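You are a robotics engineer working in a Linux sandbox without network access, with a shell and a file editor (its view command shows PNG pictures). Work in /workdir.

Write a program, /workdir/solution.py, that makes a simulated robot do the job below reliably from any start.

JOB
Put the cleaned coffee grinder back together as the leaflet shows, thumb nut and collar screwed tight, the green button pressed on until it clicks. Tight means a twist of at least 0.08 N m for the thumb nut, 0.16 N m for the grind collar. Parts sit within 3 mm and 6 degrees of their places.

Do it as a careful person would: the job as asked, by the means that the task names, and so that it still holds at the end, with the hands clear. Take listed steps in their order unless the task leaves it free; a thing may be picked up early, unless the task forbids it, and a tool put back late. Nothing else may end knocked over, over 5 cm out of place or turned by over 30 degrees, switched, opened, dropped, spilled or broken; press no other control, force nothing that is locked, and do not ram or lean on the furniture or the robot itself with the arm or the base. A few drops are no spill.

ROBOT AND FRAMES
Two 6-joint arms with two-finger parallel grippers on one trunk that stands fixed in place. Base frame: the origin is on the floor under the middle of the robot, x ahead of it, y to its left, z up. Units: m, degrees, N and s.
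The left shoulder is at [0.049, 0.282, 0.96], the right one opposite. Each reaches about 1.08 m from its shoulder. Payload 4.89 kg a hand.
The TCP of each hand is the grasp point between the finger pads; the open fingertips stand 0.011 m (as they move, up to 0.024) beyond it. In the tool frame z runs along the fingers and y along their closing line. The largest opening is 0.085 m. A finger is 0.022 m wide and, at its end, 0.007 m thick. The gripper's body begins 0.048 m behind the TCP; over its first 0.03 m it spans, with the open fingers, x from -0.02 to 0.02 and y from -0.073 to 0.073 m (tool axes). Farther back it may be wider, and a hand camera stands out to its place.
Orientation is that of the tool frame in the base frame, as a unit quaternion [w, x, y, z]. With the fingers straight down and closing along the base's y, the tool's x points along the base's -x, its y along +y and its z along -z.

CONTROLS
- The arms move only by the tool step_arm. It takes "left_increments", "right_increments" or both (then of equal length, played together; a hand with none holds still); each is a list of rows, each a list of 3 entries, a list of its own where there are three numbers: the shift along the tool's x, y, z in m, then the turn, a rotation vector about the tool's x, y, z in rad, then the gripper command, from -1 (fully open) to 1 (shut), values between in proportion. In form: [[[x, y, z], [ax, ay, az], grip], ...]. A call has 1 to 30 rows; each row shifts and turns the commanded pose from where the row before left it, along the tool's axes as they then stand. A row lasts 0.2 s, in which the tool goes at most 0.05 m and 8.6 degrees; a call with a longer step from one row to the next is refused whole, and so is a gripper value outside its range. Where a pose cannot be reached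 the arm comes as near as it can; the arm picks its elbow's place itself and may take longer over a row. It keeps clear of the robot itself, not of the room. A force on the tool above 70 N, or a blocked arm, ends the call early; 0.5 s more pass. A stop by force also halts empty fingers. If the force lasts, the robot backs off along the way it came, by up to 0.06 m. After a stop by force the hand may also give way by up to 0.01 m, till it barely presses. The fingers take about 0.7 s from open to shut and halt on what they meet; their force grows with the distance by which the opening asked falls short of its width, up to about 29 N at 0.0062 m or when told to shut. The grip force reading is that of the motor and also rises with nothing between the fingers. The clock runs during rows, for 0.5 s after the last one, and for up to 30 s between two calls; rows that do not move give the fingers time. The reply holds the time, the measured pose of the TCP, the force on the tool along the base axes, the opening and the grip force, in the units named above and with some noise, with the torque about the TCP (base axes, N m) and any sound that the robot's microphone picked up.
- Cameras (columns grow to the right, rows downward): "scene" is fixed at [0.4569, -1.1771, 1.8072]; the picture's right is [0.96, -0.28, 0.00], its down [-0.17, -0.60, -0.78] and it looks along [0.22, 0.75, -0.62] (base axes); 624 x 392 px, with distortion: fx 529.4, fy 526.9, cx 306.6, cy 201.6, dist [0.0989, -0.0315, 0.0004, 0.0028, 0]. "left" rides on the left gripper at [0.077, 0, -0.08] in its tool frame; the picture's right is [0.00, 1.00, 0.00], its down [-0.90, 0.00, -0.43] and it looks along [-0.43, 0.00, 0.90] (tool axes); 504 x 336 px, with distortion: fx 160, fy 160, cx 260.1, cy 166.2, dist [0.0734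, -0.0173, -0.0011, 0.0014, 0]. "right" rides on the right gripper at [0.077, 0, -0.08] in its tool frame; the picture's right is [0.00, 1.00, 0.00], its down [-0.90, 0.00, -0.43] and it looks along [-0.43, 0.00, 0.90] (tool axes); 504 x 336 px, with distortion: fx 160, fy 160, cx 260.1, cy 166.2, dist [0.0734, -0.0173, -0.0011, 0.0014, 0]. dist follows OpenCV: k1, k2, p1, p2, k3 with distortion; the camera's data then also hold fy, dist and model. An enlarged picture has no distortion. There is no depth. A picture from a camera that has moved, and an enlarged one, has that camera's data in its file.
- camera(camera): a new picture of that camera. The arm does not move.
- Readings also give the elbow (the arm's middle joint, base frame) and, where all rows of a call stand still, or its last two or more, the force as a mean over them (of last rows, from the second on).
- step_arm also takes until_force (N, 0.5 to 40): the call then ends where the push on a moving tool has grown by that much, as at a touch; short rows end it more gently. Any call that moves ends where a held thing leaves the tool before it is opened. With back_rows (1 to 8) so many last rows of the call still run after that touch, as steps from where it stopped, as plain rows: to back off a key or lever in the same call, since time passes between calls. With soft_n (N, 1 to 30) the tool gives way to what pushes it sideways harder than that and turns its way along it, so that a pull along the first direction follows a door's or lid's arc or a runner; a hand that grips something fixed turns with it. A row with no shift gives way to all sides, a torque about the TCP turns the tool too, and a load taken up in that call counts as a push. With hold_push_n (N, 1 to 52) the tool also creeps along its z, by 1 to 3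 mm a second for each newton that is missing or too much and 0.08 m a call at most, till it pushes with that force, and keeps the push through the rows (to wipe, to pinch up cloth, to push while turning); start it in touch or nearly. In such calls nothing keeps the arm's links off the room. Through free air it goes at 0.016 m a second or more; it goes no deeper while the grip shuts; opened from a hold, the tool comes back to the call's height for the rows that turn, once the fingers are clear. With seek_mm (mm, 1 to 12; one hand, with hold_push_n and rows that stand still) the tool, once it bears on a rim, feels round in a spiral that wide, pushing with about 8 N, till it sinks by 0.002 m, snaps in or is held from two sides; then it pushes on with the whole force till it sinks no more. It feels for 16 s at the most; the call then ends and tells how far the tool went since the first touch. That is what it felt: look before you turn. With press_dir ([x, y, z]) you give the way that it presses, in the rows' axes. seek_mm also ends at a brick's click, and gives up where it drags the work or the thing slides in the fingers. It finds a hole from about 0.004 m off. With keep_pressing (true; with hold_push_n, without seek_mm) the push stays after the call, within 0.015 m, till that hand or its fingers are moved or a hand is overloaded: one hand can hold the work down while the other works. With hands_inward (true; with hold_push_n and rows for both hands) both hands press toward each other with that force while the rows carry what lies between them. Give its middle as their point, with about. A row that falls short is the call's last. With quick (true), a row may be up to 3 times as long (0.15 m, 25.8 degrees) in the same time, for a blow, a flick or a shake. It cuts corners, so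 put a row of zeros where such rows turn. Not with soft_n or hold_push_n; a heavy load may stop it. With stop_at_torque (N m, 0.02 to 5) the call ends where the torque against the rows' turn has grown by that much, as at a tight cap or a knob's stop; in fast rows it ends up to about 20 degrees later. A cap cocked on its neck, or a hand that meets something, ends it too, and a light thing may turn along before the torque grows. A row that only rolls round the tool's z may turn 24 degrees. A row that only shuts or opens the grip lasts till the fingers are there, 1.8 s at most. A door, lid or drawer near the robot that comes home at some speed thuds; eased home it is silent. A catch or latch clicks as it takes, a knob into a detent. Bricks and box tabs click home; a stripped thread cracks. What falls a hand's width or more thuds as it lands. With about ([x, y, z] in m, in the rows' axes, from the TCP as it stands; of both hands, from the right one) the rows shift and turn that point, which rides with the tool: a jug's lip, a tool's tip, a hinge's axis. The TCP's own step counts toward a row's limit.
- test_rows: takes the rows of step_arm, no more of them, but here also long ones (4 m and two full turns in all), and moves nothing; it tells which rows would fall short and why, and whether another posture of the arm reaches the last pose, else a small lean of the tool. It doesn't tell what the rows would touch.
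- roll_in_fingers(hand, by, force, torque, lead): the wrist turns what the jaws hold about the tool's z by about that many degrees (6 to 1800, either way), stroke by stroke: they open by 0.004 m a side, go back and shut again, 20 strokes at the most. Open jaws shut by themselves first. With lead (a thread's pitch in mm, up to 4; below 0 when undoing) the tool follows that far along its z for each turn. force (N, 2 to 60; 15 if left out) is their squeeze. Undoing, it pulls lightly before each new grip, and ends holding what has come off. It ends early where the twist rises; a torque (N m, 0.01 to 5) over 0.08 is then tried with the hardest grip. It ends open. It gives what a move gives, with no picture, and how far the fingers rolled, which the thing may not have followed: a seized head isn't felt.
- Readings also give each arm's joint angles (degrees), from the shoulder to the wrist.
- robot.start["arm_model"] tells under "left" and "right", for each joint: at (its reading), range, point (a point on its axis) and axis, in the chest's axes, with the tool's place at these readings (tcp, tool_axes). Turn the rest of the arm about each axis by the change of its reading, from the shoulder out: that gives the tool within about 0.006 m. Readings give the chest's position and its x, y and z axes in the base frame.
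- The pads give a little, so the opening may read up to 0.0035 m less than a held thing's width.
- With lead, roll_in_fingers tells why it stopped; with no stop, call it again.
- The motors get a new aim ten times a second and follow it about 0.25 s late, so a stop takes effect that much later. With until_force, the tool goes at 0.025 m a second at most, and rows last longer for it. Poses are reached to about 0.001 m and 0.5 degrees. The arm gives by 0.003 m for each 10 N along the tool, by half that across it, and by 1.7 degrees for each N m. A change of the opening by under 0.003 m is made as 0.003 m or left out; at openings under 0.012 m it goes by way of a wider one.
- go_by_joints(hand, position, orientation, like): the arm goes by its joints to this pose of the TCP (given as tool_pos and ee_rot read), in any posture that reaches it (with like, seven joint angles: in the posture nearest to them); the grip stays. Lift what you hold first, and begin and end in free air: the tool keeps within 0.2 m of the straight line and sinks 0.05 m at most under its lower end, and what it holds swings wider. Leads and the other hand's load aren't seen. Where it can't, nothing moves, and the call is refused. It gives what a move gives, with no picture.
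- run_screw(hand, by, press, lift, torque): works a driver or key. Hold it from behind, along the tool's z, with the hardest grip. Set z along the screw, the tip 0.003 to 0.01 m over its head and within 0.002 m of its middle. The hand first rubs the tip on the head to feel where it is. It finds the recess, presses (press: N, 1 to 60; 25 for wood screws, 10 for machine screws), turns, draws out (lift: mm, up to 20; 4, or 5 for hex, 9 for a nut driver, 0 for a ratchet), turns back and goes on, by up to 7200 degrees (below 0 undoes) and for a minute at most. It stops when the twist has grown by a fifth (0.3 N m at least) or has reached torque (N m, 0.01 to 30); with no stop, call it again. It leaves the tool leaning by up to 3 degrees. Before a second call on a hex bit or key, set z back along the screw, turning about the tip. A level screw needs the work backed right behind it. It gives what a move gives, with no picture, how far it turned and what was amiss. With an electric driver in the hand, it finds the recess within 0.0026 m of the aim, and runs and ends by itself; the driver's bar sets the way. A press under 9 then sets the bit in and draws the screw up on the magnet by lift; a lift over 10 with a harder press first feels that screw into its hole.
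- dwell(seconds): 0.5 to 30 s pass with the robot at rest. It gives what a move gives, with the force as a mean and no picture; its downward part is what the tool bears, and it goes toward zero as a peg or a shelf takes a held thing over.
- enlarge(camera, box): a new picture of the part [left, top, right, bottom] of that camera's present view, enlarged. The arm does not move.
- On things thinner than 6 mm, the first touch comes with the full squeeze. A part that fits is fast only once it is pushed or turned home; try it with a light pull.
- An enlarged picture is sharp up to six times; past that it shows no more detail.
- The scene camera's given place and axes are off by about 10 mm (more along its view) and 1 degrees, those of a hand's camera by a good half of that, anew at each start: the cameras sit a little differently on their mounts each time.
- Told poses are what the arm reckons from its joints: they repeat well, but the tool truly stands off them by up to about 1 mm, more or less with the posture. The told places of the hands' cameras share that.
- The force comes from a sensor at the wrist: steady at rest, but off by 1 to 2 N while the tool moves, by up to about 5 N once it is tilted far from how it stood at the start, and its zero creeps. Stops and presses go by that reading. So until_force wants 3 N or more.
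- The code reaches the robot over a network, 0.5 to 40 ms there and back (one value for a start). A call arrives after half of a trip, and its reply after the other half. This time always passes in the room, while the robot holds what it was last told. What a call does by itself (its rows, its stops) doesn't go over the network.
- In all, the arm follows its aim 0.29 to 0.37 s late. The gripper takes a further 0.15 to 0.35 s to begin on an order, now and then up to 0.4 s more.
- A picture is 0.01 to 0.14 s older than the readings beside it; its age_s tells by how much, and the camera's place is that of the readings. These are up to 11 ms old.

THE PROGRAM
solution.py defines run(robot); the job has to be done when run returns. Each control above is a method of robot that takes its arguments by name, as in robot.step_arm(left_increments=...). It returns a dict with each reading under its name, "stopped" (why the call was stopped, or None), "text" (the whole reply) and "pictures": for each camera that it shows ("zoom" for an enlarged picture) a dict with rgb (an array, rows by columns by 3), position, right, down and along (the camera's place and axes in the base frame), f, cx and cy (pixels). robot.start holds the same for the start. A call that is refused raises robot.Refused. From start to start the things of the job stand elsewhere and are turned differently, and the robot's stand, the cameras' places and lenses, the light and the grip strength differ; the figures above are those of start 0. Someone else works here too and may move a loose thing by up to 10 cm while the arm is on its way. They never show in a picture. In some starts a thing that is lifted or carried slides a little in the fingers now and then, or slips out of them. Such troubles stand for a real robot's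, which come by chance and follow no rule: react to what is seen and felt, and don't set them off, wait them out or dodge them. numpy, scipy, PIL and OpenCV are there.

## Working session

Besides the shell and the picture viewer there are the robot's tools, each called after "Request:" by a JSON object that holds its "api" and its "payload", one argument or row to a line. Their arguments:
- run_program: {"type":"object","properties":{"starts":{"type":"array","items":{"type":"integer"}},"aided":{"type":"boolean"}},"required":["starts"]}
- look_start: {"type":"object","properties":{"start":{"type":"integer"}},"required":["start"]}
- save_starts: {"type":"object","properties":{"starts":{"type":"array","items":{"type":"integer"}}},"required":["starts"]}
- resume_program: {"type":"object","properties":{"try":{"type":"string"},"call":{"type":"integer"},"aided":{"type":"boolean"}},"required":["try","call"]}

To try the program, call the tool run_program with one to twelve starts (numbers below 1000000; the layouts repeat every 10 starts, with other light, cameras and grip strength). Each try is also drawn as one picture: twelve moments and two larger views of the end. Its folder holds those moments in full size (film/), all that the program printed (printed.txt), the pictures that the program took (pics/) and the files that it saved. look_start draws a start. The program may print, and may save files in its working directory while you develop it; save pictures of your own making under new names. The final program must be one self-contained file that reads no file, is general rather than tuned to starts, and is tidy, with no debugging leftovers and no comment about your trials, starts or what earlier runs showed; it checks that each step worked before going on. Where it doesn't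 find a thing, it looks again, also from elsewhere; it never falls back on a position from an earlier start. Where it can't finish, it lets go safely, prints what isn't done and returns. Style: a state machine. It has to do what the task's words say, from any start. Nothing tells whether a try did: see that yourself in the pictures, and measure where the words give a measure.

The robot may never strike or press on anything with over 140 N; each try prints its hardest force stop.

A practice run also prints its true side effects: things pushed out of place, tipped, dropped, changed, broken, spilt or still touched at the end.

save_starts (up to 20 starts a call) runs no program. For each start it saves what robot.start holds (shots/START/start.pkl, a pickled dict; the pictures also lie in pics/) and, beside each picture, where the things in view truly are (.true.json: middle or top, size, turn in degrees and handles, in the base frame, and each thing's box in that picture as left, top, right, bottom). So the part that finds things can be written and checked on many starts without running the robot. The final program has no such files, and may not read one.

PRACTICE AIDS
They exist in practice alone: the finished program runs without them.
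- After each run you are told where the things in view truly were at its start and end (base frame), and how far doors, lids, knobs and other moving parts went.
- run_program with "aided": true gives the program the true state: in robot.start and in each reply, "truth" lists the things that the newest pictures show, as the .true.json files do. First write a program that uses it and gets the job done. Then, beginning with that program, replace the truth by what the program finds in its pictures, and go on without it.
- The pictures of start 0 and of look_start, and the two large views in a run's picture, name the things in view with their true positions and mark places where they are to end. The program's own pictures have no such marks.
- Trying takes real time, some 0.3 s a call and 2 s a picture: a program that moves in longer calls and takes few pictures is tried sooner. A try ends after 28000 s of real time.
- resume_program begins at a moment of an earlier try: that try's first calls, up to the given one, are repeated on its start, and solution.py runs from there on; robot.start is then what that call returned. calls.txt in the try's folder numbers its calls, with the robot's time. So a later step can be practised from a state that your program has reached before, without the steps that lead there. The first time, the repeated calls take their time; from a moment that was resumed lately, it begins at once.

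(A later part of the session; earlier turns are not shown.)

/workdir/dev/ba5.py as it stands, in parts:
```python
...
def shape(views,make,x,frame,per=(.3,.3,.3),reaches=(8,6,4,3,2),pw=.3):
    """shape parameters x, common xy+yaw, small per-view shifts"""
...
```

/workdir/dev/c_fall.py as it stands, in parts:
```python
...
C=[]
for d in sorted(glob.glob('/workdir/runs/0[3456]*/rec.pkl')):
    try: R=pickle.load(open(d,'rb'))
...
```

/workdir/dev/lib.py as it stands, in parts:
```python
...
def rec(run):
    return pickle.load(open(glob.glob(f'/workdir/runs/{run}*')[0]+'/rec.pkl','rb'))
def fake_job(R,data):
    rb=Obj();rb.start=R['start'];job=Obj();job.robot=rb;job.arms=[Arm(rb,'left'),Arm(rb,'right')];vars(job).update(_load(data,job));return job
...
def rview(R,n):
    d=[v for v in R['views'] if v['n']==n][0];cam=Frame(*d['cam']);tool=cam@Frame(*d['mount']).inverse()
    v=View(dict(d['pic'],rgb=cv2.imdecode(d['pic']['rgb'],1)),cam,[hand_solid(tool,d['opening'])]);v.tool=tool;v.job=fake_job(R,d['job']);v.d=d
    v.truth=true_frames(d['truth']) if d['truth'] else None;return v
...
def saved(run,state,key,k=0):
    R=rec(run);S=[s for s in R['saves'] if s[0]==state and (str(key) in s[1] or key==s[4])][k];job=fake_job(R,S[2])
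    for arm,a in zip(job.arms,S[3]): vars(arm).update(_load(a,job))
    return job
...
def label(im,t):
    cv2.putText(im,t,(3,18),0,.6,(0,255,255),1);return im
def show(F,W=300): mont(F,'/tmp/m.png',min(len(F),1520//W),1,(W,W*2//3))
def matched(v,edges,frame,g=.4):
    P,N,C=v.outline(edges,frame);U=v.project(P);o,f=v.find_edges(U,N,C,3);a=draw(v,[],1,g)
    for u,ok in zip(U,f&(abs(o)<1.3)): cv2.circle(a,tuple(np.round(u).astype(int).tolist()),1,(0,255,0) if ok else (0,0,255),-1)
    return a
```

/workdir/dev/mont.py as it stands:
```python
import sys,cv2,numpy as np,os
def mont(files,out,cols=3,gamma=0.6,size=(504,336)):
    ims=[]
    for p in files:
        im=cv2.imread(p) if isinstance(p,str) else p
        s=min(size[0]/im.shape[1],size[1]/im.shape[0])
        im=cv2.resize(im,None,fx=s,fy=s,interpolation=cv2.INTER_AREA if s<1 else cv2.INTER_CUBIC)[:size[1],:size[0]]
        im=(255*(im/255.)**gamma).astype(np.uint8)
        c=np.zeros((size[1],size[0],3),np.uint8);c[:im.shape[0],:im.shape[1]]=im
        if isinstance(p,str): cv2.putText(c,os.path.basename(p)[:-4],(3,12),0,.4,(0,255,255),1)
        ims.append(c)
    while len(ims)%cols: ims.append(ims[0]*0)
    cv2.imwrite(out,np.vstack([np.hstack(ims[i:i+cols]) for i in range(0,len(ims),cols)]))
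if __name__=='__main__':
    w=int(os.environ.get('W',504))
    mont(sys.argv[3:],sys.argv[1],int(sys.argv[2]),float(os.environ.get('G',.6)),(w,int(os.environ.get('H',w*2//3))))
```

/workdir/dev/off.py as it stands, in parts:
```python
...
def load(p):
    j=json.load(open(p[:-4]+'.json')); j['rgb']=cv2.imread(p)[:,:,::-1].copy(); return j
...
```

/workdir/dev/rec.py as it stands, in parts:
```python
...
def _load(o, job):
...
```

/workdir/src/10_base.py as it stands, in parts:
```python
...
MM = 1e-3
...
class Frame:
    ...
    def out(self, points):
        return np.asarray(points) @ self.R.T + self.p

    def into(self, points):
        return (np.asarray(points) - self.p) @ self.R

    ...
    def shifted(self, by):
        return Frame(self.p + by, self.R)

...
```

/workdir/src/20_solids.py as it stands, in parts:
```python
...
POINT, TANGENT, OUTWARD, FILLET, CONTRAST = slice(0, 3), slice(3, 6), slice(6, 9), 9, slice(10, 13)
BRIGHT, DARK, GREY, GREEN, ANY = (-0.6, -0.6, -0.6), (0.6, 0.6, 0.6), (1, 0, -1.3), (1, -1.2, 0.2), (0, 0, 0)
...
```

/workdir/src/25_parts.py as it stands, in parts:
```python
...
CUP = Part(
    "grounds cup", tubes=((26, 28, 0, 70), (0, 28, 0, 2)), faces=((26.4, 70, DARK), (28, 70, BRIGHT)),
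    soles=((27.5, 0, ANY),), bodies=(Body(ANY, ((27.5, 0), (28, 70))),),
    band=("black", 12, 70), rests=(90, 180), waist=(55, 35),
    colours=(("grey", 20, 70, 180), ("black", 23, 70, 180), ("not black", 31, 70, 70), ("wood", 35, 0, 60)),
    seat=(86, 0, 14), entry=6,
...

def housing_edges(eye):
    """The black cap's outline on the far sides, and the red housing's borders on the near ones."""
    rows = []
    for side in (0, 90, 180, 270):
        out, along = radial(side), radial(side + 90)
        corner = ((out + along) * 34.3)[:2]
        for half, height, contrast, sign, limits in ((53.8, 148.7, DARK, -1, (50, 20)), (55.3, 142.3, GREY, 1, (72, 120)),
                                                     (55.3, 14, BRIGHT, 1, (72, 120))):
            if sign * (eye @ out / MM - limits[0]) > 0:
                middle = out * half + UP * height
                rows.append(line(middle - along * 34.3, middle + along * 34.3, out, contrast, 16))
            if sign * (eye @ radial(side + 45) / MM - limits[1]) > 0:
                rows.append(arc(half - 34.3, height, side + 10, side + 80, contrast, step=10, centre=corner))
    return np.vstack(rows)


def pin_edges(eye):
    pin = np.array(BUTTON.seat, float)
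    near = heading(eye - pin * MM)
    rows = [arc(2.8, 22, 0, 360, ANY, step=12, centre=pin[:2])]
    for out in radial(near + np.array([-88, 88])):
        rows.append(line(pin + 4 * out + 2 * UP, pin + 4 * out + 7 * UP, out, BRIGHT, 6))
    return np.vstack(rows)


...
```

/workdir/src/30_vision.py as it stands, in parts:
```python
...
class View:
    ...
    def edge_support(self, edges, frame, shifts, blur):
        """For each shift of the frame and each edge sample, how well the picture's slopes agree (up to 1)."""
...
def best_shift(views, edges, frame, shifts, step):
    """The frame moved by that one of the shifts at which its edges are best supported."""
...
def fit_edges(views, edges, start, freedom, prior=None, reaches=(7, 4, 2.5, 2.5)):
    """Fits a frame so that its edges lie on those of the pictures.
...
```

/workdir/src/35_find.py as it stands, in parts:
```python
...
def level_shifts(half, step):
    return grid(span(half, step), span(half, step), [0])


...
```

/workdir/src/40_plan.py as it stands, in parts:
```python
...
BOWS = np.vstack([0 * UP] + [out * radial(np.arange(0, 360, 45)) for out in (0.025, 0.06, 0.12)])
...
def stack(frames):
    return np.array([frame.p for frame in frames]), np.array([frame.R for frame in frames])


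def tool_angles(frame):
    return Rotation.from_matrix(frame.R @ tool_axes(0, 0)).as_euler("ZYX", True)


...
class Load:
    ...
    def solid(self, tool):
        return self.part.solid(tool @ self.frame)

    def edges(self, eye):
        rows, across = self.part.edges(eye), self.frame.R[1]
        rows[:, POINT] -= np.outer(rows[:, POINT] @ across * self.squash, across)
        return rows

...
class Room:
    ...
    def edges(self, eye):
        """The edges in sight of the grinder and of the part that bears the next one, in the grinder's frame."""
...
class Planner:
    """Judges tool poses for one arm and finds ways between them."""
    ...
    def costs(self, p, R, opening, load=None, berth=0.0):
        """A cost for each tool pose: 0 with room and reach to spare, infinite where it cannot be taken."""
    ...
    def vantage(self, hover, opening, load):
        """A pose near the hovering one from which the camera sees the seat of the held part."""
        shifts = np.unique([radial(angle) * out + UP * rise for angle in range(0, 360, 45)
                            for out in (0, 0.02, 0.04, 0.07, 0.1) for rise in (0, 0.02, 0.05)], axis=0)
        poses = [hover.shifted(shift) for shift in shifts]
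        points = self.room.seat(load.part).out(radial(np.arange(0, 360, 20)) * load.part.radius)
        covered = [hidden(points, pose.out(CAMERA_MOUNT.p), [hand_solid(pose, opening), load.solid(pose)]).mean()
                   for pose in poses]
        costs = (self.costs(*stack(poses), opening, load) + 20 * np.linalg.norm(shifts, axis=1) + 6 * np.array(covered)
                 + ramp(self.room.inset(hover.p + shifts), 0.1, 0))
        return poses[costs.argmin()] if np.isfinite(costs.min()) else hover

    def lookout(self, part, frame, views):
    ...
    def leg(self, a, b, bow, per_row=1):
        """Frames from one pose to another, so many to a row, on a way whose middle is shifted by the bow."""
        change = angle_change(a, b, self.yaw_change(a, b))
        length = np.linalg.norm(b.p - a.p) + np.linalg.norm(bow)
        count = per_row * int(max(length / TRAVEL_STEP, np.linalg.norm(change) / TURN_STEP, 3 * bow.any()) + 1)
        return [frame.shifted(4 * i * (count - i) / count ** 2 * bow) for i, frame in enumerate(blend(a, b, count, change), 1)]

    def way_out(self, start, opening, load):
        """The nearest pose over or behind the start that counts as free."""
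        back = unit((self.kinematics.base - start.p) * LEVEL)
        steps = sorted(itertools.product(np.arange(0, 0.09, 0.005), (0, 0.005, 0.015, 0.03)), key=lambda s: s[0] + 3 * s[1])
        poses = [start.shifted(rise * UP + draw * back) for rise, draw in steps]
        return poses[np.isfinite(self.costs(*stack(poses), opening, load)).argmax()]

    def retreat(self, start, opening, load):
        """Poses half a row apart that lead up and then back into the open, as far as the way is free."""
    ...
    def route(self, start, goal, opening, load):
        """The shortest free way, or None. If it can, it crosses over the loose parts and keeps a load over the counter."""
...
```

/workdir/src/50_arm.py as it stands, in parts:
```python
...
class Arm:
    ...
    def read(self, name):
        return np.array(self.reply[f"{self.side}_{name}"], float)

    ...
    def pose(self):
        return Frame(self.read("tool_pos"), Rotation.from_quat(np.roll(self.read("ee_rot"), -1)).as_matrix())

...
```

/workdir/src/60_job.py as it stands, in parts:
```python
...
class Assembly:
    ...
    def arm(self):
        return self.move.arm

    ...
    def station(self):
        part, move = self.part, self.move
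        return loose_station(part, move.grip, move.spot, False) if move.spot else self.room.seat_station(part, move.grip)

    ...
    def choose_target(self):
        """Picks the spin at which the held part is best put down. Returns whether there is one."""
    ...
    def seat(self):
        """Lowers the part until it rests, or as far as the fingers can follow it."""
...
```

```bash
cd /workdir && dev/py <<'E'
for run,n in (('068_start165',73),('068_start175',72)):
    job=saved(run,'recover',n); arm=job.arm; P=Planner(arm,job.room)
    goal=job.goal.shifted(job.station.track[-1]); G=job.room.grinder
    print('load at', G.into((arm.pose@job.load.frame).p)/MM, 'goal', G.into((goal@job.load.frame).p)/MM, tool_angles(arm.pose))
    print(P.costs(*stack([arm.pose,goal]),arm.opening,job.load), P.costs(*stack([arm.pose,goal]),arm.opening))
    L=P.leg(arm.pose,goal,BOWS[0],3); print(P.costs(*stack(L),arm.opening,job.load))
    for e in (arm.pose,goal): print([tuple((G.into((f@job.load.frame).p)/MM).round().astype(int).tolist()) for f in P.retreat(e,arm.opening,job.load)])
F=[]
for run,ns in (('068_start165',(71,72,131,132,191,192)),('068_start168',(118,119))):
    R=rec(run)
    for n in ns:
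        v=rview(R,n); F.append(label(matched(v,v.job.room.edges,v.truth['body']),f'{run[-3:]}:{n}'))
show(F,380)
E
```

```text
Traceback (most recent call last):
  File "/workdir/dev/_tmp16367.py", line 3, in <module>
    job=saved(run,'recover',n); arm=job.arm; P=Planner(arm,job.room)
                                    ^^^^^^^
AttributeError: 'Obj' object has no attribute 'arm'. Did you mean: 'arms'?
```

```bash
cd /workdir && cat >> dev/lib.py <<'E'
def as_job(j):
    a=object.__new__(Assembly);vars(a).update(vars(j));return a
E
dev/py <<'E'
for run,n in (('068_start165',73),('068_start175',72)):
    job=as_job(saved(run,'recover',n)); arm=job.arm; P=Planner(arm,job.room)
    goal=job.goal.shifted(job.station.track[-1]); G=job.room.grinder
    print('load at', G.into((arm.pose@job.load.frame).p)/MM, 'goal', G.into((goal@job.load.frame).p)/MM, tool_angles(arm.pose))
    print(P.costs(*stack([arm.pose,goal]),arm.opening,job.load), P.costs(*stack([arm.pose,goal]),arm.opening))
    L=P.leg(arm.pose,goal,BOWS[0],3); print(P.costs(*stack(L),arm.opening,job.load))
    for e in (arm.pose,goal): print([tuple((G.into((f@job.load.frame).p)/MM).round().astype(int).tolist()) for f in P.retreat(e,arm.opening,job.load)])
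F=[]
for run,ns in (('068_start165',(71,72,131,132,191,192)),('068_start168',(118,119))):
    R=rec(run)
    for n in ns:
        v=rview(R,n); F.append(label(matched(v,v.job.room.edges,v.truth['body']),f'{run[-3:]}:{n}'))
show(F,380)
E
```

```text
load at [106.03  69.42  51.95] goal [116.  -0.  32.] [165.35 -10.06   0.02]
[2.5  0.68] [2.5  0.48]
[1.91 1.46 1.42 1.9  2.19 0.68]
[(106, 69, 52), (101, 67, 71), (92, 63, 89), (87, 61, 108)]
[(116, 0, 32), (116, 0, 52), (116, 0, 72), (116, 0, 92), (111, -2, 111)]
load at [106.29  69.49  50.63] goal [116.  -0.  32.] [165.35  -9.72  -0.02]
[2.22 0.64] [2.22 0.45]
[1.68 1.32 1.4  1.94 2.19 0.64]
[(106, 69, 51), (102, 67, 70), (92, 63, 87), (92, 63, 107)]
[(116, 0, 32), (116, 0, 52), (116, 0, 72), (116, 0, 92), (111, -2, 111)]
```

View /tmp/m.png

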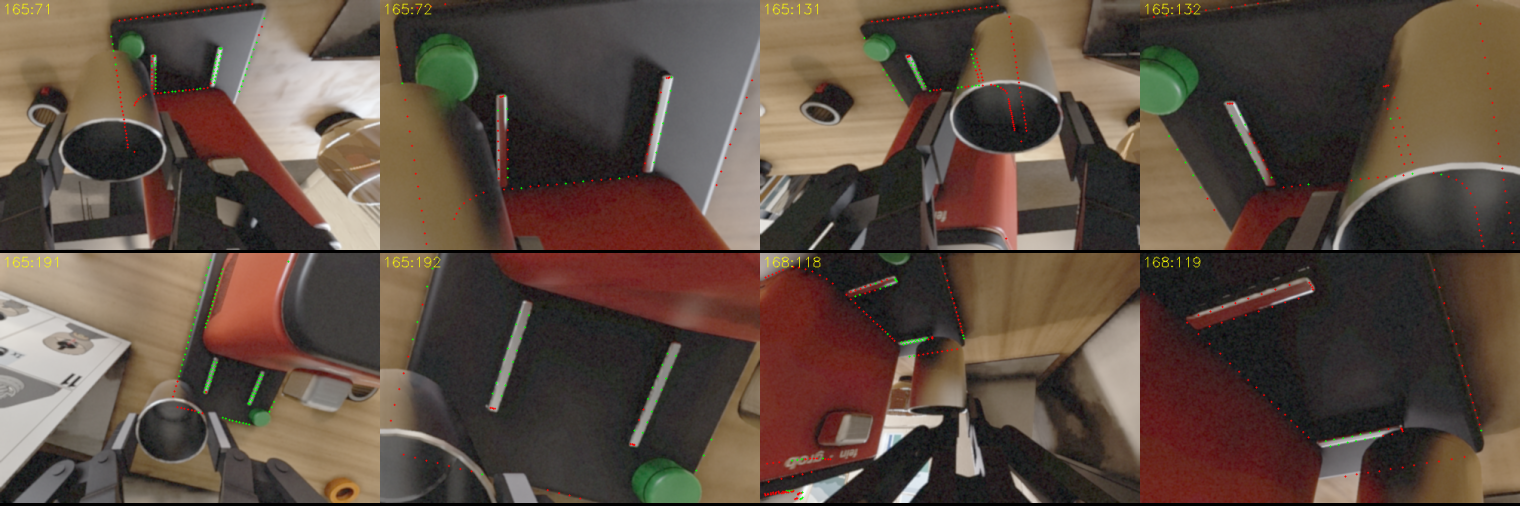

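```bash
cd /workdir && dev/py <<'E'
F=[]
for run,ns in (('068_start165',(71,131)),('068_start168',(118,)),('068_start175',(130,))):
    R=rec(run)
    for n in ns:
        V=[rview(R,n),rview(R,n+1)]; job=V[0].job; room=job.room
        for v in V: v.blockers+= [p.solid(f) for p,f in room.loose.items()]+[job.load.solid(v.tool)]
        f,_=best_shift(V,room.edges,room.grinder,level_shifts(6*MM,.5*MM),.5*MM)
        f,q=fit_edges(V,room.edges,f,(3,3,.5,0,0,2))
        f2,q2=fit_edges(V,room.edges,f,(3,3,3,1,1,2))
        print(run,n,(f.p-room.grinder.p)/MM,round(f.yaw-room.grinder.yaw,2),round(q,2),'| free',(f2.p-room.grinder.p)/MM,round(f2.tilt,2),round(q2,2), 'seat shift', (f.out((.086,0,.014))-room.seat(CUP).p)@f.R/MM, (f.out((.086,0,.014))-V[0].truth['body'].out((.086,0,.014)))@f.R/MM)
        for v in V: F.append(label(matched(v,room.edges,f),f'{run[-3:]}:{n}'))
show(F,500)
E
```

```text
068_start165 71 [0.22 1.6  0.12] -0.86 0.51 | free [0.84 3.18 3.31] 1.73 0.6 seat shift [-0.    0.33  0.12] [0.71 0.46 0.3 ]
068_start165 131 [ 2.26 -0.73 -0.19] 0.74 0.45 | free [ 0.96  1.86 -2.07] 1.24 0.46 seat shift [ 2.34  0.66 -0.19] [ 3.23  0.51 -0.57]
068_start168 118 [-2.55  0.24  0.43] -0.03 0.3 | free [-1.87  2.01  2.51] 1.29 0.36 seat shift [-2.51  0.47  0.43] [-1.19  0.6   0.39]
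068_start175 130 [ 2.6  -0.54 -0.42] 0.27 0.5 | free [ 2.1  -0.15  0.36] 1.42 0.51 seat shift [ 2.65  0.21 -0.42] [ 2.52 -0.28  0.05]
```

View /tmp/m.png

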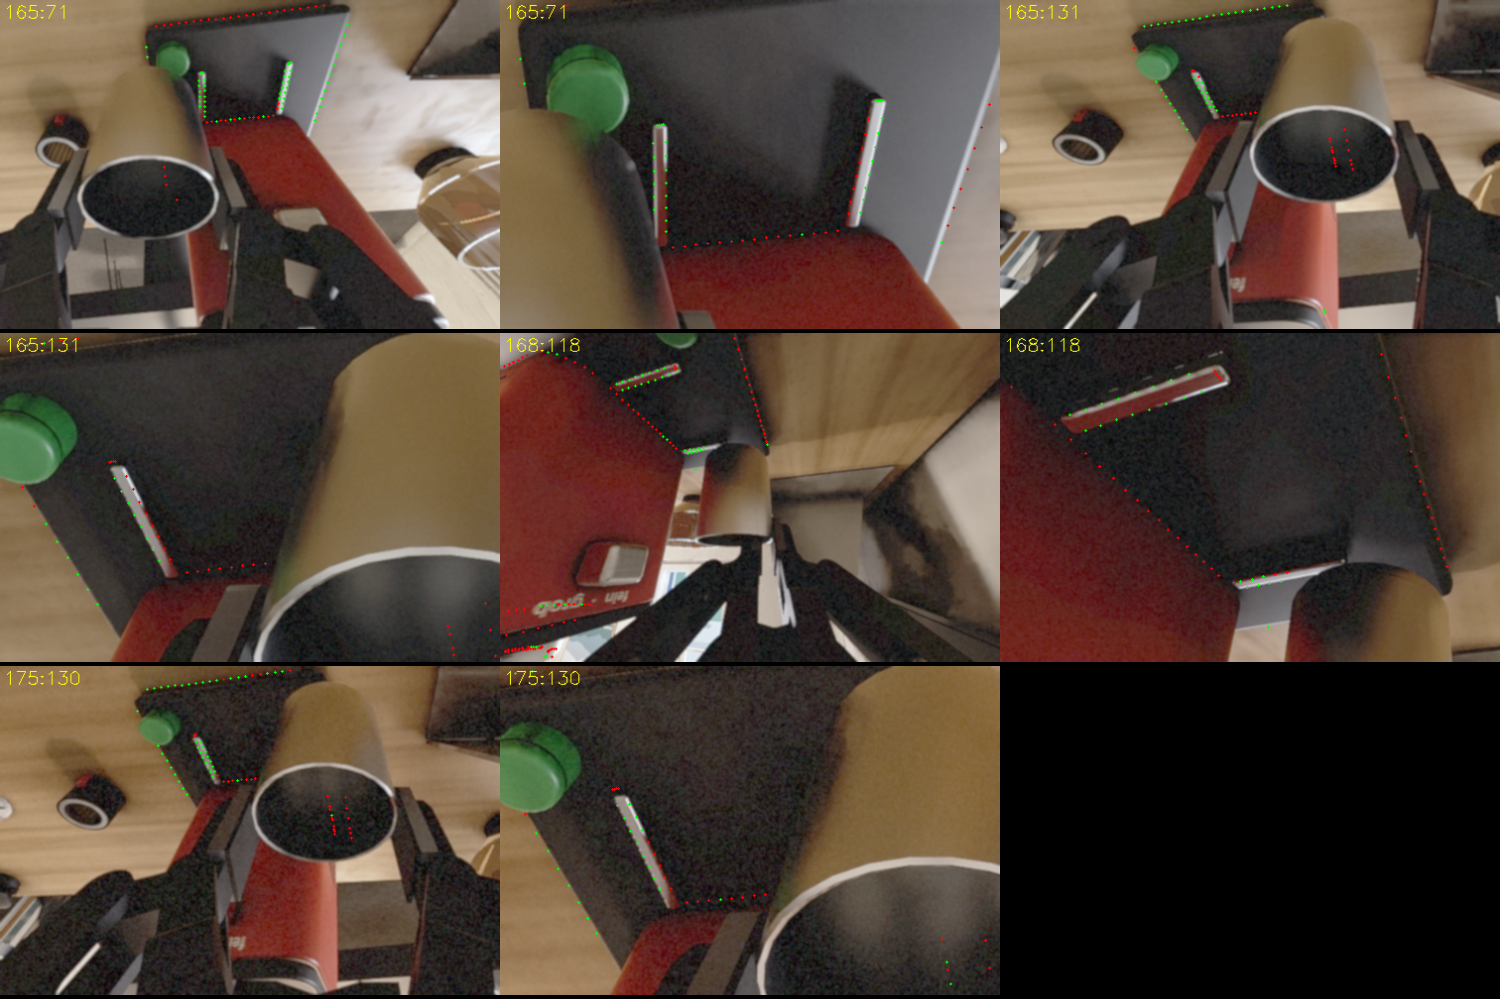

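```bash
cd /workdir && cat > /tmp/meas.py <<'E'
import re
def sub_edges(room,keep):
    def e(eye):
        rows=room.edges(eye); P=rows[:,POINT]/MM
        front=(abs(P[:,0]-136)<.1)&(abs(rows[:,TANGENT][:,1])>.9)&(P[:,2]<11)
        foot=(abs(P[:,2]-14)<.01)
        side=(abs(abs(P[:,1])-66)<.1)&(abs(rows[:,TANGENT][:,0])>.9)&(P[:,2]<11)
        m={'rest':~front&~foot&~side,'front':front,'foot':foot&(P[:,0]>55),'sideL':side&(P[:,1]>0),'sideR':side&(P[:,1]<0)}[keep]
        return rows[m]
    return e
out=[]
for d in sorted(glob.glob('/workdir/runs/06[348]_*'))+sorted(glob.glob('/workdir/runs/05[89]_*')):
    if not os.path.exists(d+'/rec.pkl'): continue
    R=pickle.load(open(d+'/rec.pkl','rb'));VV=R['views']
    for a,b in zip(VV,VV[1:]):
        if re.match('align:(grounds|green)',a['state']) and not a['hand'] and not b['hand'] and b['n']==a['n']+1:
            try: V=[rview(R,a['n']),rview(R,b['n'])]
            except Exception as e: continue
            job=V[0].job; room=job.room
            for v in V: v.blockers+= [p.solid(f) for p,f in room.loose.items()]+[job.load.solid(v.tool)]
            f,q=fit_edges(V,sub_edges(room,'rest'),room.grinder,(1,1,.5,0,0,.5))
            if q<.6: continue
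            eye=f.into(V[0].camera.p)/MM
            for k,ax,pos in (('front',0,140),('foot',0,55),('sideL',1,70),('sideR',1,-70)):
                sh=np.arange(-5,5.01,.25); sg=np.sign(pos)
                t=np.hstack([v.edge_support(sub_edges(room,k),f,np.outer(sh*MM*sg,f.R[:,ax]),1) for v in V[:1]])
                if t.shape[1]>=8: s=t.mean(1); out.append((k,np.degrees(np.arctan2(sg*(eye[ax]-pos),eye[2]-10)),sh[s.argmax()],s.max(),d[-3:],a['n']))
pickle.dump(out,open('/tmp/meas.pkl','wb'))
for k in ('front','foot','sideL','sideR'):
    A=np.array([o[1:4] for o in out if o[0]==k])
    print(k)
    for lo in range(-80,80,10):
        B=A[(A[:,0]>=lo)&(A[:,0]<lo+10)]
        if len(B): print('  ',lo,len(B),np.percentile(B[:,1],[10,50,90]),round(np.median(B[:,2]),2))
E
time dev/py < /tmp/meas.py
```

```text
front
   -30 1 [-1.75 -1.75 -1.75] 0.6
   -20 23 [-1.75 -1.    1.5 ] 0.59
   -10 16 [-2.5  -1.12  0.12] 0.58
   0 7 [2.6  3.5  3.85] 0.48
   10 8 [1.68 2.5  3.47] 0.52
   20 3 [-2.7  1.5  2.5] 0.52
foot
   10 30 [-1.  -0.5  0. ] 0.75
   20 25 [-1.5 -1.  -0.5] 0.7
   30 4 [-4.   -2.   -1.05] 0.44
   40 4 [-5.   -3.5  -1.65] 0.46
sideL
   -50 1 [-2.75 -2.75 -2.75] 0.59
   -40 4 [-1.9  -0.5   0.55] 0.59
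   -30 35 [-3.   -1.75 -0.25] 0.58
   -20 12 [-2.25 -1.38  0.7 ] 0.61
   0 4 [-3.62 -0.75 -0.32] 0.54
   10 1 [-0.75 -0.75 -0.75] 0.04
sideR
   -50 1 [-0.75 -0.75 -0.75] 0.64
   -40 9 [-0.8 -0.5  0.5] 0.62
   -30 12 [-2.25 -1.5  -0.52] 0.66
   -20 13 [-2.2 -1.5 -0.5] 0.68
   -10 7 [-1.55 -0.75 -0.4 ] 0.67
   0 1 [-1. -1. -1.] 0.73
   10 1 [-2. -2. -2.] 0.39
real	0m13.199s
user	0m12.733s
sys	0m0.484s
```

```bash
cd /workdir && for r in 068_start175; do echo == $r; awk '/==== paddle/{f=1} /==== cone/{f=0} f' runs/$r/log.txt | cut -c1-200 | head -40;  awk '/==== gasket/{f=1} /==== bean/{f=0} f' runs/$r/log.txt | cut -c1-200 | head -60; done; for r in 068_start161 068_start163; do echo == $r;  awk '/==== gasket/{f=1} /==== grind/{f=0} f' runs/$r/log.txt | cut -c1-200 | head -60; done
```

```text
== 068_start175
[141] next_part [141] plan ==== paddle wheel right [ 33. -10.   0.] 41 10 0.28 None
[141] approach  seen paddle wheel [-0.02  0.11] 0.88
[146] plan ==== paddle wheel right [158.  10.   0.] 41 -10 0.25 None
[146] approach  seen paddle wheel [ 0.13 -0.12] 0.89
[151] grasp    [153] stop: row 7 (right hand): touch
 counter [-0.07 -0.45 -4.42] [-0.8  0.   0.7]
 width 0.042 34.5 [-0.68  0.05  0.02] [-0.27 -0.15 -1.52]
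[156] carry [158] align  grinder [-2.67  0.7  -1.24] -0.05 0.92
 in hand [-0.38  0.39  0.59] 0.0 0.91
[163] seat  down [ 0.27 -0.21 17.6 ] [-1.   0.5  0.3]
[164] release [166] check  sits [ 0.52 -0.28  1.51] 0.0 0.91 False
    truth xy [ 0.68 -0.48] z [150. 162.] tilt 0 yaw 44 body [0.795, -0.243] 82.0
[333] next_part [333] plan ==== gasket left [142.5  40.   -0. ] 36 -40 3.17 None
[333] approach  seen gasket [-0.34 -0.12] 0.98
[340] grasp    [342] stop: row 9 (left hand): touch
 counter [ 0.13  0.42 -4.51] [3.2 1.  0.5]
 width 0.0359 3.1 [ 3.02  0.91 -0.54] [ 0.53  0.42 -0.51]
[345] carry [347] align  grinder [-0.41  0.4   1.28] -0.06 0.76
 in hand [ 0.17 -0.53  0.81] 0.0 0.91
[353] seat  down [0.53 0.01 8.08] [2.2 0.3 0.5]
[354] release [356] check  sits [-1.49  1.2   2.84] 0.0 1.0 False
 grinder [ 1.19 -1.15 -1.13] 0.24 0.39
 sits [-2.18  1.64  3.16] 6.2 0.99 False
    truth xy [-1.58  1.23] z [177. 196.] tilt 6 yaw 93 body [0.795, -0.243] 82.0
[364] nudge    [370] stop: row 9 (left hand): touch
 nudge [ 1.8 -2.2  1.3] [2.3 0.1 1. ]
[372] check  sits [-0.2   0.15  1.1 ] 0.0 1.0 False
    truth xy [ 0.68 -0.48] z [179. 190.] tilt 0 yaw 94 body [0.795, -0.243] 82.0
[373] next_part [373] plan ==== grind collar left [127.5  30.    0. ] 60 -30 1.66 None
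[373] approach  seen grind collar [ 0.24 -0.15] 0.88
[377] grasp  width 0.0592 34.8 [1.27 0.23 0.57] [0.16 0.21 0.8 ]
[380] carry [382] align  grinder [-0.27  0.05  0.95] -0.23 0.76
 in hand [-0.08 -0.15  0.12] 0.0 0.71
[388] seat    [389] stop: row 28 (left hand): touch
 down [-0.76  0.55  3.93] [2.1 1.6 0.6]
[389] release [391] check  sits [-0.87  0.89 -0.41] 0.0 0.84 True
    truth xy [0.54 0.51] z [154. 204.] tilt 0 yaw 148 body [0.795, -0.243] 82.0
[392] screw  stroke right 25 [29.75  0.    0.  ]
 grinder [ 0.78 -0.11 -0.96] -2.3 0.82
 turned 180 [-3.1  9.4  0.1] 0.06 0.0601
 turned 360 [-13.8   8.3   4.6] 0.05 0.0596
 turned 540 [0.2 4.8 2.4] 0.05 0.0596
   [415] stop: row 18 (right hand): the torque grew by the amount asked
 turned 719 [ 0.3 -0.5  0.2] -0.06 0.0596
0.26 0.27 0.29 0.3 0.3 0.31 0.3 0.27 0.28 0.29 [434] check  sits [ 0.69 -0.62 -0.12] 0.0 0.83 True
    truth xy [0.54 0.51] z [150. 200.] tilt 0 yaw 150 body [0.795, -0.243] 82.0
== 068_start161
[257] next_part [257] plan ==== gasket left [135.  20.   0.] 36 -20 0.47 None
[257] approach  seen gasket [-0.76  0.52] 0.91
[262] grasp    [264] stop: row 10 (left hand): touch
 counter [ 0.52  0.02 -6.01] [-0.4  0.6  1.4]
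 width 0.0372 1.4 [-0.6   0.6  -0.14] [ 0.32  0.32 -0.81]
[267] carry [269] align  grinder [-0.38  0.31  0.47] -0.17 0.81
 in hand [-1.78 -0.38  4.49] 0.0 0.87
[272] carry [274] align  grinder [-0.05 -0.28  0.08] 0.01 0.81
 in hand [-0.14  0.01  0.17] 0.0 0.91
[280] seat  down [ 0.08 -0.33  7.49] [-0.1  0.6  0. ]
[281] release [283] check  sits [ 1.65 -1.28  3.22] 8.7 0.98 False
 grinder [ 2.89 -2.4  -0.21] -0.14 0.37
gasket: the grinder is not where it was
 sits [ 1.4  -1.11  4.01] 9.0 0.97 False
    truth xy [ 3.02 -1.29] z [178. 197.] tilt 9 yaw 55 body [0.789, -0.058] -92.0
[291] nudge    [296] stop: row 12 (left hand): touch
 nudge [ 5.1 -3.7 -1.2] [-1.26  0.62  0.84]
[299] check  sits [-1.3   0.68  0.35] 0.0 0.93 False
    truth xy [-1.08  1.57] z [179. 190.] tilt 0 yaw 55 body [0.789, -0.058] -92.0
== 068_start163
[240] next_part [240] plan ==== gasket left [105.  20.   0.] 36 -20 0.46 None
[240] approach  seen gasket [1.42 0.04] 0.94
[245] grasp    [247] stop: row 8 (left hand): touch
 counter [-0.1  -0.07 -4.91] [1.5 0.6 1.5]
 width 0.036 3.1 [1.33 0.96 0.41] [-0.1  -0.17  0.49]
[250] carry [252] align  grinder [-0.41  0.11  0.3 ] -0.24 0.77
 in hand [-0.06  0.01 -0.13] 0.0 0.86
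[258] seat  down [ 0.09 -0.69  7.53] [0.9 0.3 0.2]
[259] release [261] check  sits [ 0.51 -3.66  3.39] 10.6 0.98 False
 grinder [-0.08  0.89 -0.9 ] 0.3 0.33
gasket: the grinder is not where it was
 sits [ 0.75 -4.18  2.13] 9.6 0.89 False
    truth xy [ 1.24 -4.44] z [178. 197.] tilt 10 yaw 11 body [0.736, -0.103] -98.0
[268] nudge    [272] stop: row 10 (left hand): touch
   [273] stop: row 8 (left hand): touch
 nudge [ 0.4 -2.6  0.9] [1.9 1.2 3.9]
[275] check  sits [-0.18 -1.26  3.28] 8.8 0.96 False
 grinder [-0.26  0.47 -1.08] 0.43 0.34
 sits [-0.25 -1.15  2.35] 7.9 0.89 False
    truth xy [ 0.96 -2.46] z [178. 197.] tilt 8 yaw 10 body [0.736, -0.103] -98.0
[282] nudge    [286] stop: row 10 (left hand): touch
 nudge [ 0.7 -4.5 -0.4] [0.75 0.05 0.19]
[289] check  sits [-0.7   0.1   0.29] 0.0 0.94 False
    truth xy [ 0.68 -0.48] z [179. 190.] tilt 0 yaw 10 body [0.736, -0.103] -98.0
```

```bash
cd /workdir && cat > /tmp/meas2.py <<'E'
import re, lib, inspect
src=open('/workdir/src/25_parts.py').read()
a=src.index('def housing_edges');b=src.index('def pin_edges');code=src[a:b]
cases=[]
for d in sorted(glob.glob('/workdir/runs/06[348]_*')):
    R=pickle.load(open(d+'/rec.pkl','rb'));VV=R['views']
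    for a,b in zip(VV,VV[1:]):
        if re.match('align:(grounds|green)',a['state']) and not a['hand'] and not b['hand'] and b['n']==a['n']+1:
            V=[rview(R,a['n']),rview(R,b['n'])]
            job=V[0].job; room=job.room
            for v in V: v.blockers+= [p.solid(f) for p,f in room.loose.items()]+[job.load.solid(v.tool)]
            cases.append((d[-3:],a['n'],V,room,job.part))
for h in (14,15.5,16.5,17.5):
    exec(code.replace('(55.3, 14,',f'(55.3, {h},'),vars(lib))
    O=[]
    for s,n,V,room,part in cases:
        f,_=best_shift(V,room.edges,room.grinder,level_shifts(6*MM,.5*MM),.5*MM)
        f,q=fit_edges(V,room.edges,f,(3,3,.5,0,0,2))
        O.append((part is CUP,q,*((f.out(np.array(part.seat)*MM)-room.seat(part).p)@f.R/MM)))
    O=np.array(O)
    for c in (0,1):
        B=O[O[:,0]==c]; print(h,'cup' if c else 'button',len(B),'q',np.percentile(B[:,1],[0,10,25,50]),'mean',B[:,2:].mean(0),'sd',B[:,2:].std(0),'max',abs(B[:,2:]).max(0))
E
time dev/py < /tmp/meas2.py
```

```text
14 button 32 q [0.52 0.63 0.75 0.8 ] mean [-0.24 -0.13  0.27] sd [0.62 0.62 0.5 ] max [1.73 1.64 1.43]
14 cup 38 q [0.3  0.46 0.63 0.77] mean [-0.13  0.05 -0.09] sd [0.96 0.38 0.58] max [2.65 1.42 1.69]
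15.5 button 32 q [0.55 0.64 0.76 0.81] mean [-0.22 -0.08  0.11] sd [0.63 0.61 0.47] max [1.7  1.58 1.17]
15.5 cup 38 q [0.34 0.51 0.68 0.8 ] mean [ 0.03  0.06 -0.09] sd [0.85 0.36 0.58] max [2.85 1.39 1.75]
16.5 button 32 q [0.55 0.63 0.76 0.82] mean [-0.2  -0.04 -0.05] sd [0.64 0.6  0.45] max [1.69 1.52 0.93]
16.5 cup 38 q [0.34 0.49 0.69 0.81] mean [ 0.21  0.06 -0.2 ] sd [0.78 0.37 0.57] max [3.04 1.37 1.69]
17.5 button 32 q [0.53 0.64 0.78 0.81] mean [-0.18  0.01 -0.2 ] sd [0.64 0.6  0.43] max [1.67 1.47 1.1 ]
17.5 cup 38 q [0.3  0.47 0.62 0.81] mean [ 0.46  0.07 -0.29] sd [0.8  0.36 0.6 ] max [2.26 1.34 1.57]
real	0m51.718s
user	0m49.389s
sys	0m1.356s
```

```bash
cd /workdir && sed -n 1,245p src/35_find.py
```

```text
# ---------------------------------------------------------------- finding things

def level_shifts(half, step):
    return grid(span(half, step), span(half, step), [0])


def colour_match(view, part, places):
    """How well the picture's colours suit the part standing at each of the places."""
    score = np.ones(len(places))
    near = heading(view.camera.p - places)
    for name, radius, height, half in part.colours:
        alive = np.flatnonzero(score > 0.1)
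        if len(alive):
            angles = near[alive, None] + np.linspace(-half, half, 13)[:-1] + half / 12 + (180 if half < 0 else 0)
            score[alive] *= view.share(name, places[alive, None] + (radial(angles) * radius + UP * height) * MM)
    return score


def sightings(view, part, places, step, count=3):
    """The likeliest spots of a standing part, by colour and outline: a list of (score, frame)."""
    places = places[view.holds(view.project(places + UP * part.colours[0][2] * MM), 10)]
    score, found = colour_match(view, part, places), []
    for _ in range(4 * count):
        if len(found) == count or not len(score) or score.max() <= 0.1:
            break
        colours, place = score.max(), places[score.argmax()]
        score[np.linalg.norm(places - place, axis=1) < 12 * MM] = 0
        rim = place + radial(np.arange(0, 360, 30)) * part.colours[0][1] * MM + UP * part.colours[0][2] * MM
        if hidden(rim, view.camera.p, view.blockers).mean() < 0.5:
            frame, _ = best_shift([view], part.edges, Frame(place), level_shifts(8 * MM, step / 2), step / 2)
            frame, outline = best_shift([view], part.edges, frame, level_shifts(step / 2, step / 6), step / 6)
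            found.append((outline * np.sqrt(colours), frame))
    return found


def odd_places(view, part, places, known, count=3):
    """Where the counter looks least like bare wood over a patch of the part's size: a list of (score, place)."""
    eye, found = view.camera.p, []
    places = places[view.holds(view.project(places))]
    places = places[~hidden(places, eye, view.blockers + known, 6 * MM, 0.003)]
    if not len(places):
        return found
    odd = np.maximum(view.colour("not wood"), ramp(np.hypot(*view.slopes(1)).max(-1), 0.04, 0.1))
    odd = sample(cv2.dilate(odd * (1 + view.colour(part.tint)) / 2, np.ones((3, 3))), view.project(places))
    patches = KDTree(places).query_ball_point(places, 1.3 * part.extent)
    score = np.array([odd[patch].sum() for patch in patches]) / max(map(len, patches))
    while len(found) < count and score.max() > SIGHTING_SCORE:
        place = places[score.argmax()]
        found.append((score.max(), place + (eye - place) * LEVEL * min(part.radius, part.height) / (eye - place)[2]))
        score[np.linalg.norm(places - place, axis=1) < part.extent + 0.025] = 0
    return found


def spot_red_housing(views, counter):
    """A rough place of the grinder: where all the views see red."""
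    places = grid(np.arange(0.4, 1.2, 0.01), np.arange(-0.8, 0.8, 0.01), [counter])
    core = grid(*[span(0.03, 0.03)] * 2, [0.04, 0.07, 0.1])
    score = np.sum([np.sqrt(view.share("red", places[:, None] + core)) for view in views], 0)
    return places[score.argmax()] if score.max() > 0.6 else None


def find_grinder(views, near, edges, before):
    """The grinder's frame near a rough place, or None. If it was seen before, it still faces much the same way."""
    plate = grid(np.linspace(70, 130, 5), span(60, 20), [14]) * MM

    def scored(starts, half, step):
        found = [best_shift(views, edges, start, level_shifts(half, step), step) for start in starts]
        found = [(score - (not before) * max(view.share("wood", frame.out(plate)) for view in views), frame)
                 for frame, score in found]
        return sorted(found, key=lambda candidate: -candidate[0])

    rough = scored(spins(Frame(near), before.yaw + span(40, 5) if before else np.arange(0, 360, 5)), 0.05, 5 * MM)
    fine = scored([start for _, frame in rough[:4] for start in spins(frame, span(4, 1))], 6 * MM, 2 * MM)
    print("grinder scores", [round(c[0], 2) for c in rough[:4]], round(fine[0][0], 2), (fine[0][1].p - near) / MM)  #D
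    return fit_edges(views, edges, fine[0][1], (5, 5, 5, 0, 0, 3))[0] if rough[0][0] > 0.3 else None


def find_leaflet(views, grinder):
    """The leaflet's frame: a light board with the counter's wood before and beside it."""
    half = LEAFLET_HALF_WIDTH
    rims = [leaflet_points(np.linspace(6 - half, half - 6, 12), [8]),
            leaflet_points([8 - half, half - 8], np.linspace(10, 200, 8))]
    beyond = [grid([12], np.linspace(-half, half, 12), [0]) * MM,
              leaflet_points([-half - 14, half + 14], np.linspace(5, 70, 6))]
    best, places, yaws = None, grid(np.arange(0.55, 1.1, 0.01), grinder.p[1] + span(0.8, 0.01), grinder.p[2:]), span(45, 3)
    for _ in range(2):
        results = []
        for view, yaw in itertools.product(views, yaws):
            score = np.ones(len(places))
            for name, points in zip(("white", "white", "wood", "wood"), rims + beyond):
                alive = score > 0.2
                score[alive] *= view.share(name, places[alive, None] + points @ turn("z", 180 + yaw).T)
            results.append((score.max(), yaw, places[score > score.max() - 0.01].mean(0)))
        score, yaw, place = max(results, key=lambda result: result[0])
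        best = Frame(place, turn("z", 180 + yaw)) if score > 0.25 else None
        places, yaws = place + level_shifts(0.02, 2 * MM), yaw + span(3, 0.5)
    return best


def find_wall(views, grinder):
    """A frame on the counter's far edge, with x into the wall: the wood ends there and at the near edge."""
    results = []
    places = grinder.p + grid(np.arange(0.06, COUNTER_DEPTH, 4 * MM), [0], [0])
    for yaw in span(30, 0.5):
        score = 0
        for view, (depth, out) in itertools.product(views, ((0, radial(yaw)), (-COUNTER_DEPTH, -radial(yaw)))):
            edge = places[:, None] + grid([depth], span(0.5, 0.02), [0]) @ turn("z", yaw).T
            wood = [sample(view.colour("wood"), view.project(edge + out * by)) for by in (-0.008, 0.008, 0.05, 0.1)]
            score = score + (wood[0] * np.prod(1 - np.array(wood[1:]), 0) * view.holds(view.project(edge))).sum(1)
        results.append((score.max(), Frame(places[score.argmax()], turn("z", yaw))))
    return max(results, key=lambda result: result[0])[1]


def locate_loose(view, part, expected):
    """The frame of a part that stands or lies about as it is expected to, or None."""
    shifts = level_shifts(0.003 if expected.lying else 0.012, 0.6 * MM)
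    frame, _ = best_shift([view], part.edges, expected, shifts, 0.6 * MM)
    frame, quality = fit_edges([view], part.edges, frame, (5, 5, 0.5, 0, 0, 1.0 * expected.lying))
    frame = frame.shifted((expected.p - frame.p) * UP)
    print(" seen", part.name, (frame.p - expected.p)[:2] / MM, round(quality, 2))  #D
    unmoved = np.linalg.norm(part.middle(frame) - part.middle(expected)) < 2 * MM
    if quality < (FAIR_FIT if unmoved else CLEAR_FIT) * (1 if expected.upright else 0.6):
        return None
    if part in (RING, PADDLE) and frame.upright:
        return turn_to_tabs(view, frame) if part is RING else turn_to_ribs(view, frame)
    return frame


def support(views, part, frame):
    """How well the pictures bear out the part's outline and tint in the frame."""
    inner = np.vstack([radial(np.arange(0, 360, 15)) * (r0 + r1) + UP * (z0 + z1) for r0, r1, z0, z1 in part.tubes]) / 2
    tinted = max(view.share(part.tint, frame.out(inner * MM)) for view in views)
    return best_shift(views, part.edges, frame, np.zeros((1, 3)), 0.5 * MM)[1] * ramp(tinted, 0, 0.25)


def band_share(view, part, frame):
    """How much of the part's band shows its colour, if the part lies in the frame."""
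    name, radius, height = part.band
    points = (radial(np.arange(360)) * radius + UP * height) * MM
    behind = part.bodies[0].contains(points + 3 * MM * unit(frame.into(view.camera.p) - points))
    return (sample(view.colour(name), view.project(frame.out(points))) * ~behind).mean()


def ranked(views, edges, starts, shifts, step):
    """Each of the frames at its best shift, the best supported first."""
    found = [best_shift(views, edges, start, shifts, step) for start in starts]
    return [frame for frame, _ in sorted(found, key=lambda candidate: -candidate[1])]


def swung_frames(part, frame, angles):
    return [frame.swung(part.middle(frame), angle) for angle in angles]


DEBUG = []  #D
def locate_fallen(views, part, place, reach):
    """The frame of a part that lies any way up within reach of a place, and how well its outline is supported."""
    results = []
    for tilt in (0, *part.rests):
        lying = bool(tilt % 180)
        step = min(part.extent / 8, 5 * MM if lying else 2.5 * MM)
        starts = [part.resting(place, tilt, yaw) for yaw in span(180 * lying, 12)]
        rough = ranked(views, part.edges, starts, level_shifts(reach, step), step)
        opposite = [frame for frame in rough if frame.R[:2, 2] @ rough[0].R[:2, 2] < -0.3]
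        for start in rough[:2] + opposite[:1]:
            starts = swung_frames(part, start, span(6 * lying, 3))
            start = ranked(views, part.edges, starts, level_shifts(step, step / 4), step / 4)[0]
            frame, quality = fit_edges(views, part.edges, start, (3, 3, 0.5, 0, 0, 3 * lying))
            score = support(views, part, frame)
            marks = np.mean([band_share(view, part, frame) for view in views]) if part.band else 0
            weight = 1 + min(4 * marks, 0.4) + 0.05 * (not tilt)
            DEBUG.append((tilt, heading(frame.R[:, 2]), score, quality, weight))  #D
            results.append(((score + quality) * weight, frame.shifted((start.p - frame.p) * UP), score))
    print(" lies", part.name, *[f"{r[1].tilt:.0f}/{heading(r[1].R[:, 2]):.0f}:{r[0]:.2f}" for r in sorted(results, key=lambda r: -r[0])[:5]])  #D
    return max(results, key=lambda result: result[0])[1:]


def locate(views, edges, expected, shifts, tilted, freedom, enough=GOOD_FIT):
    """A frame and the quality of its fit: the expected one, unless a shifted or a tilted one is clearly better."""
    def in_sight(frame):
        return sum(len(view.outline(edges, frame)[0]) for view in views)

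    def merit(fit):
        return fit[1] * min(in_sight(fit[0]) / samples, 1)

    samples = max(0.9 * in_sight(expected), 1)
    best = fit_edges(views, edges, expected, (1, 1, 1, 0, 0, 0), reaches=(9, 5, 3, 3))
    for starts, free in (([expected], (*freedom[:3], 0, 0, 0)), (tilted, freedom)):
        if best[1] < enough:
            start, _ = max((best_shift(views, edges, start, shifts, 1.5 * MM) for start in starts), key=merit)
            other = fit_edges(views, edges, start, free, reaches=(9, 5, 3, 3))
            best = other if merit(other) > best[1] + 1 - GOOD_FIT else best
    return best


def locate_in_fingers(view, load):
    """The frame of a held part, which may have slid or swung between the pads. The view is in the tool frame."""
    pads = Frame(0.012 * UP)
    swung = [pads @ Frame(R=R) @ pads.inverse() @ load.frame for R in turn("y", span(36, 6))]
    shifts = grid(span(0.018, 1.5 * MM), [0], np.arange(-0.006, 0.025, 1.5 * MM))
    return locate([view], load.edges, load.frame, shifts, swung, (3, 1, 3, 0.5, 4, 0.5))


def tilted_frames(part, frame, tilts, step):
    """The part's frame tilted about its middle, to all sides in steps of about so many degrees."""
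    middle = Frame(part.middle(frame))
    return [middle @ Frame(R=turn("z", way) @ turn("y", tilt) @ turn("z", -way)) @ middle.inverse() @ frame
            for tilt in tilts for way in np.linspace(0, 360, int(360 * np.sin(np.radians(tilt)) / step) + 2)[1:]]


def locate_on_seat(views, part, seat, enough):
    """The frame of a part that has been let go over its seat: it may be stuck or cocked."""
    shifts = grid(*[span(10 * MM, 2 * MM)] * 2, np.arange(0, 0.031, 3 * MM))
    return locate(views, part.edges, seat, shifts, tilted_frames(part, seat, (8, 16, 24), 9), (3, 3, 3, 4, 4, 0), enough)


def locate_perched(views, part, seat):
    """The frame of a part that has tumbled beside its seat and lies there any way up, or None."""
    step = max(part.extent / 5, 3.5 * MM)
    shifts = grid(*[span(0.025, step)] * 2, np.arange(np.clip(CAP_HEIGHT - part.seat[2], -30, 0) * MM, 0.035, step))
    starts = ranked(views, part.edges, tilted_frames(part, seat, range(0, 181, 20), 20), shifts, step)[:30]
    starts = [frame for start in starts for frame in tilted_frames(part, start, (0, 9), 9) + swung_frames(part, start, (-9, 9))]
    starts = ranked(views, part.edges, starts, grid(*[span(1.5 * step, step / 2.5)] * 3), step / 2.5)[:12]
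    fits = [fit_edges(views, part.edges, start, (4, 4, 4, 12, 12, 12), reaches=(9, 7, 5, 3, 3))[0] for start in starts]
    frame = max(fits, key=lambda fit: support(views, part, fit))
    print(" perched", seat.into(part.middle(frame)) / MM, frame.tilt, support(views, part, frame))  #D
    return frame if support(views, part, frame) > PERCHED_SUPPORT else None


def turn_to_tabs(view, frame):
    """The ring burr's frame, turned so that its red tabs lie along y."""
    tab = grid(span(4, 1), [22.5, 24.5], np.linspace(1, 9, 5)) * MM
    tabs = np.vstack([tab, tab * (1, -1, 1)])
    turned = spins(frame, span(90, 1)[:-1])
    score = view.share("red", np.array([candidate.out(tabs) for candidate in turned]))
    weight = ramp(score, 0.7 * score.max(), score.max() + 1e-6)
    angle = heading(weight @ radial(2 * span(90, 1)[:-1])) / 2
    return frame @ Frame(R=turn("z", angle))


def turn_to_ribs(view, frame):
    """The paddle wheel's frame, turned so that two of its ribs lie along y."""
    turned = spins(frame, span(30, 1)[:-1])
    return max(turned, key=lambda candidate: best_shift([view], rib_edges, candidate, np.zeros((1, 3)), 0.8 * MM)[1])
```

```bash
cd /workdir && cat > /tmp/meas3.py <<'E'
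import re, lib, inspect
src=open('/workdir/src/25_parts.py').read()
a=src.index('def housing_edges');b=src.index('def pin_edges');code=src[a:b]
cases=[]
for d in sorted(glob.glob('/workdir/runs/06[348]_*')):
    R=pickle.load(open(d+'/rec.pkl','rb'));VV=R['views']
    for a,b,c in zip(VV,VV[1:],VV[2:]):
        if a['state'].startswith('survey') and b['state'].startswith('survey') and not c['state'].startswith('survey'):
            V=[rview(R,a['n']),rview(R,b['n'])]
            cases.append((d[-3:],a['n'],V,rview(R,c['n']).job.room))
for h in (14,15.5,16.5):
    exec(code.replace('(55.3, 14,',f'(55.3, {h},'),vars(lib))
    O=[]
    for s,n,V,room in cases:
        f,q=fit_edges(V,room.edges,room.grinder,(5,5,5,0,0,3))
        O.append((q,*((f.p-V[0].truth['body'].p)/MM)))
    B=np.array(O)
    print(h,len(B),'q',np.percentile(B[:,0],[0,10,25,50]),'mean',B[:,1:].mean(0),'sd',B[:,1:].std(0),'max',abs(B[:,1:]).max(0))
E
time dev/py < /tmp/meas3.py
```

```text
14 51 q [0.51 0.67 0.73 0.77] mean [ 0.2  -0.1   0.03] sd [0.69 0.87 0.6 ] max [1.69 2.22 1.63]
15.5 51 q [0.51 0.7  0.74 0.79] mean [ 0.17 -0.12 -0.01] sd [0.69 0.87 0.61] max [1.64 2.2  1.69]
16.5 51 q [0.5  0.7  0.74 0.79] mean [ 0.15 -0.13 -0.05] sd [0.69 0.86 0.61] max [1.6  2.19 1.72]
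real	0m19.947s
user	0m19.234s
sys	0m0.444s
```

```bash
cd /workdir && python3 - <<'E'
import sys; sys.path.insert(0,'dev'); from sub import *
sub(25,'(55.3, 14, BRIGHT, 1, (72, 120))','(55.3, 16, BRIGHT, 1, (72, 120))')
sub(40,'"""A pose near the hovering one from which the camera sees the seat of the held part."""','"""A pose from which the camera sees the seat of the held part, with a free way on to the hovering one."""')
sub(40,'''        return poses[costs.argmin()] if np.isfinite(costs.min()) else hover
''','''        best = [poses[i] for i in costs.argsort()[:8] if np.isfinite(costs[i])]
        return next((pose for pose in best if self.route(pose, hover, opening, load)), hover)
''')
E
dev/py <<'E'
import re
for d in sorted(glob.glob('/workdir/runs/06[48]_*')):
    run=d.split('/')[-1];R=rec(run);o=[]
    for S in R['saves']:
        if S[0]!='carry': continue
        job=fake_job(R,S[2])
        for arm,a in zip(job.arms,S[3]): vars(arm).update(lib._load(a,job)) if 0 else vars(arm).update(__import__('lib')._load(a,job))
        job=as_job(job)
        if job.move.spot or not job.choose_target(): continue
        arm=job.arm;P=Planner(arm,job.room);hover=job.goal.shifted(job.station.track[-1])
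        n=[0];r=P.route
        def rr(*a): n[0]+=1; return r(*a)
        P.route=rr;t=time.time();v=P.vantage(hover,arm.opening,job.load);t=time.time()-t
        ok=r(P.way_out(arm.pose,arm.opening,job.load),v,arm.opening,job.load)
        if n[0]!=1 or not ok or t>1: o.append((S[1],S[4],n[0],((v.p-hover.p)/MM).round(),round(t,1),bool(ok)))
    if o: print(run,o)
E
```

```text
064_start155 [('grounds cup', 66, 2, array([  0., -70.,  20.]), 1.0, True)]
068_start165 [('grounds cup', 67, 2, array([  0., -70.,  20.]), 1.0, True)]
068_start175 [('grounds cup', 66, 2, array([  0., -70.,  20.]), 1.0, True)]
```

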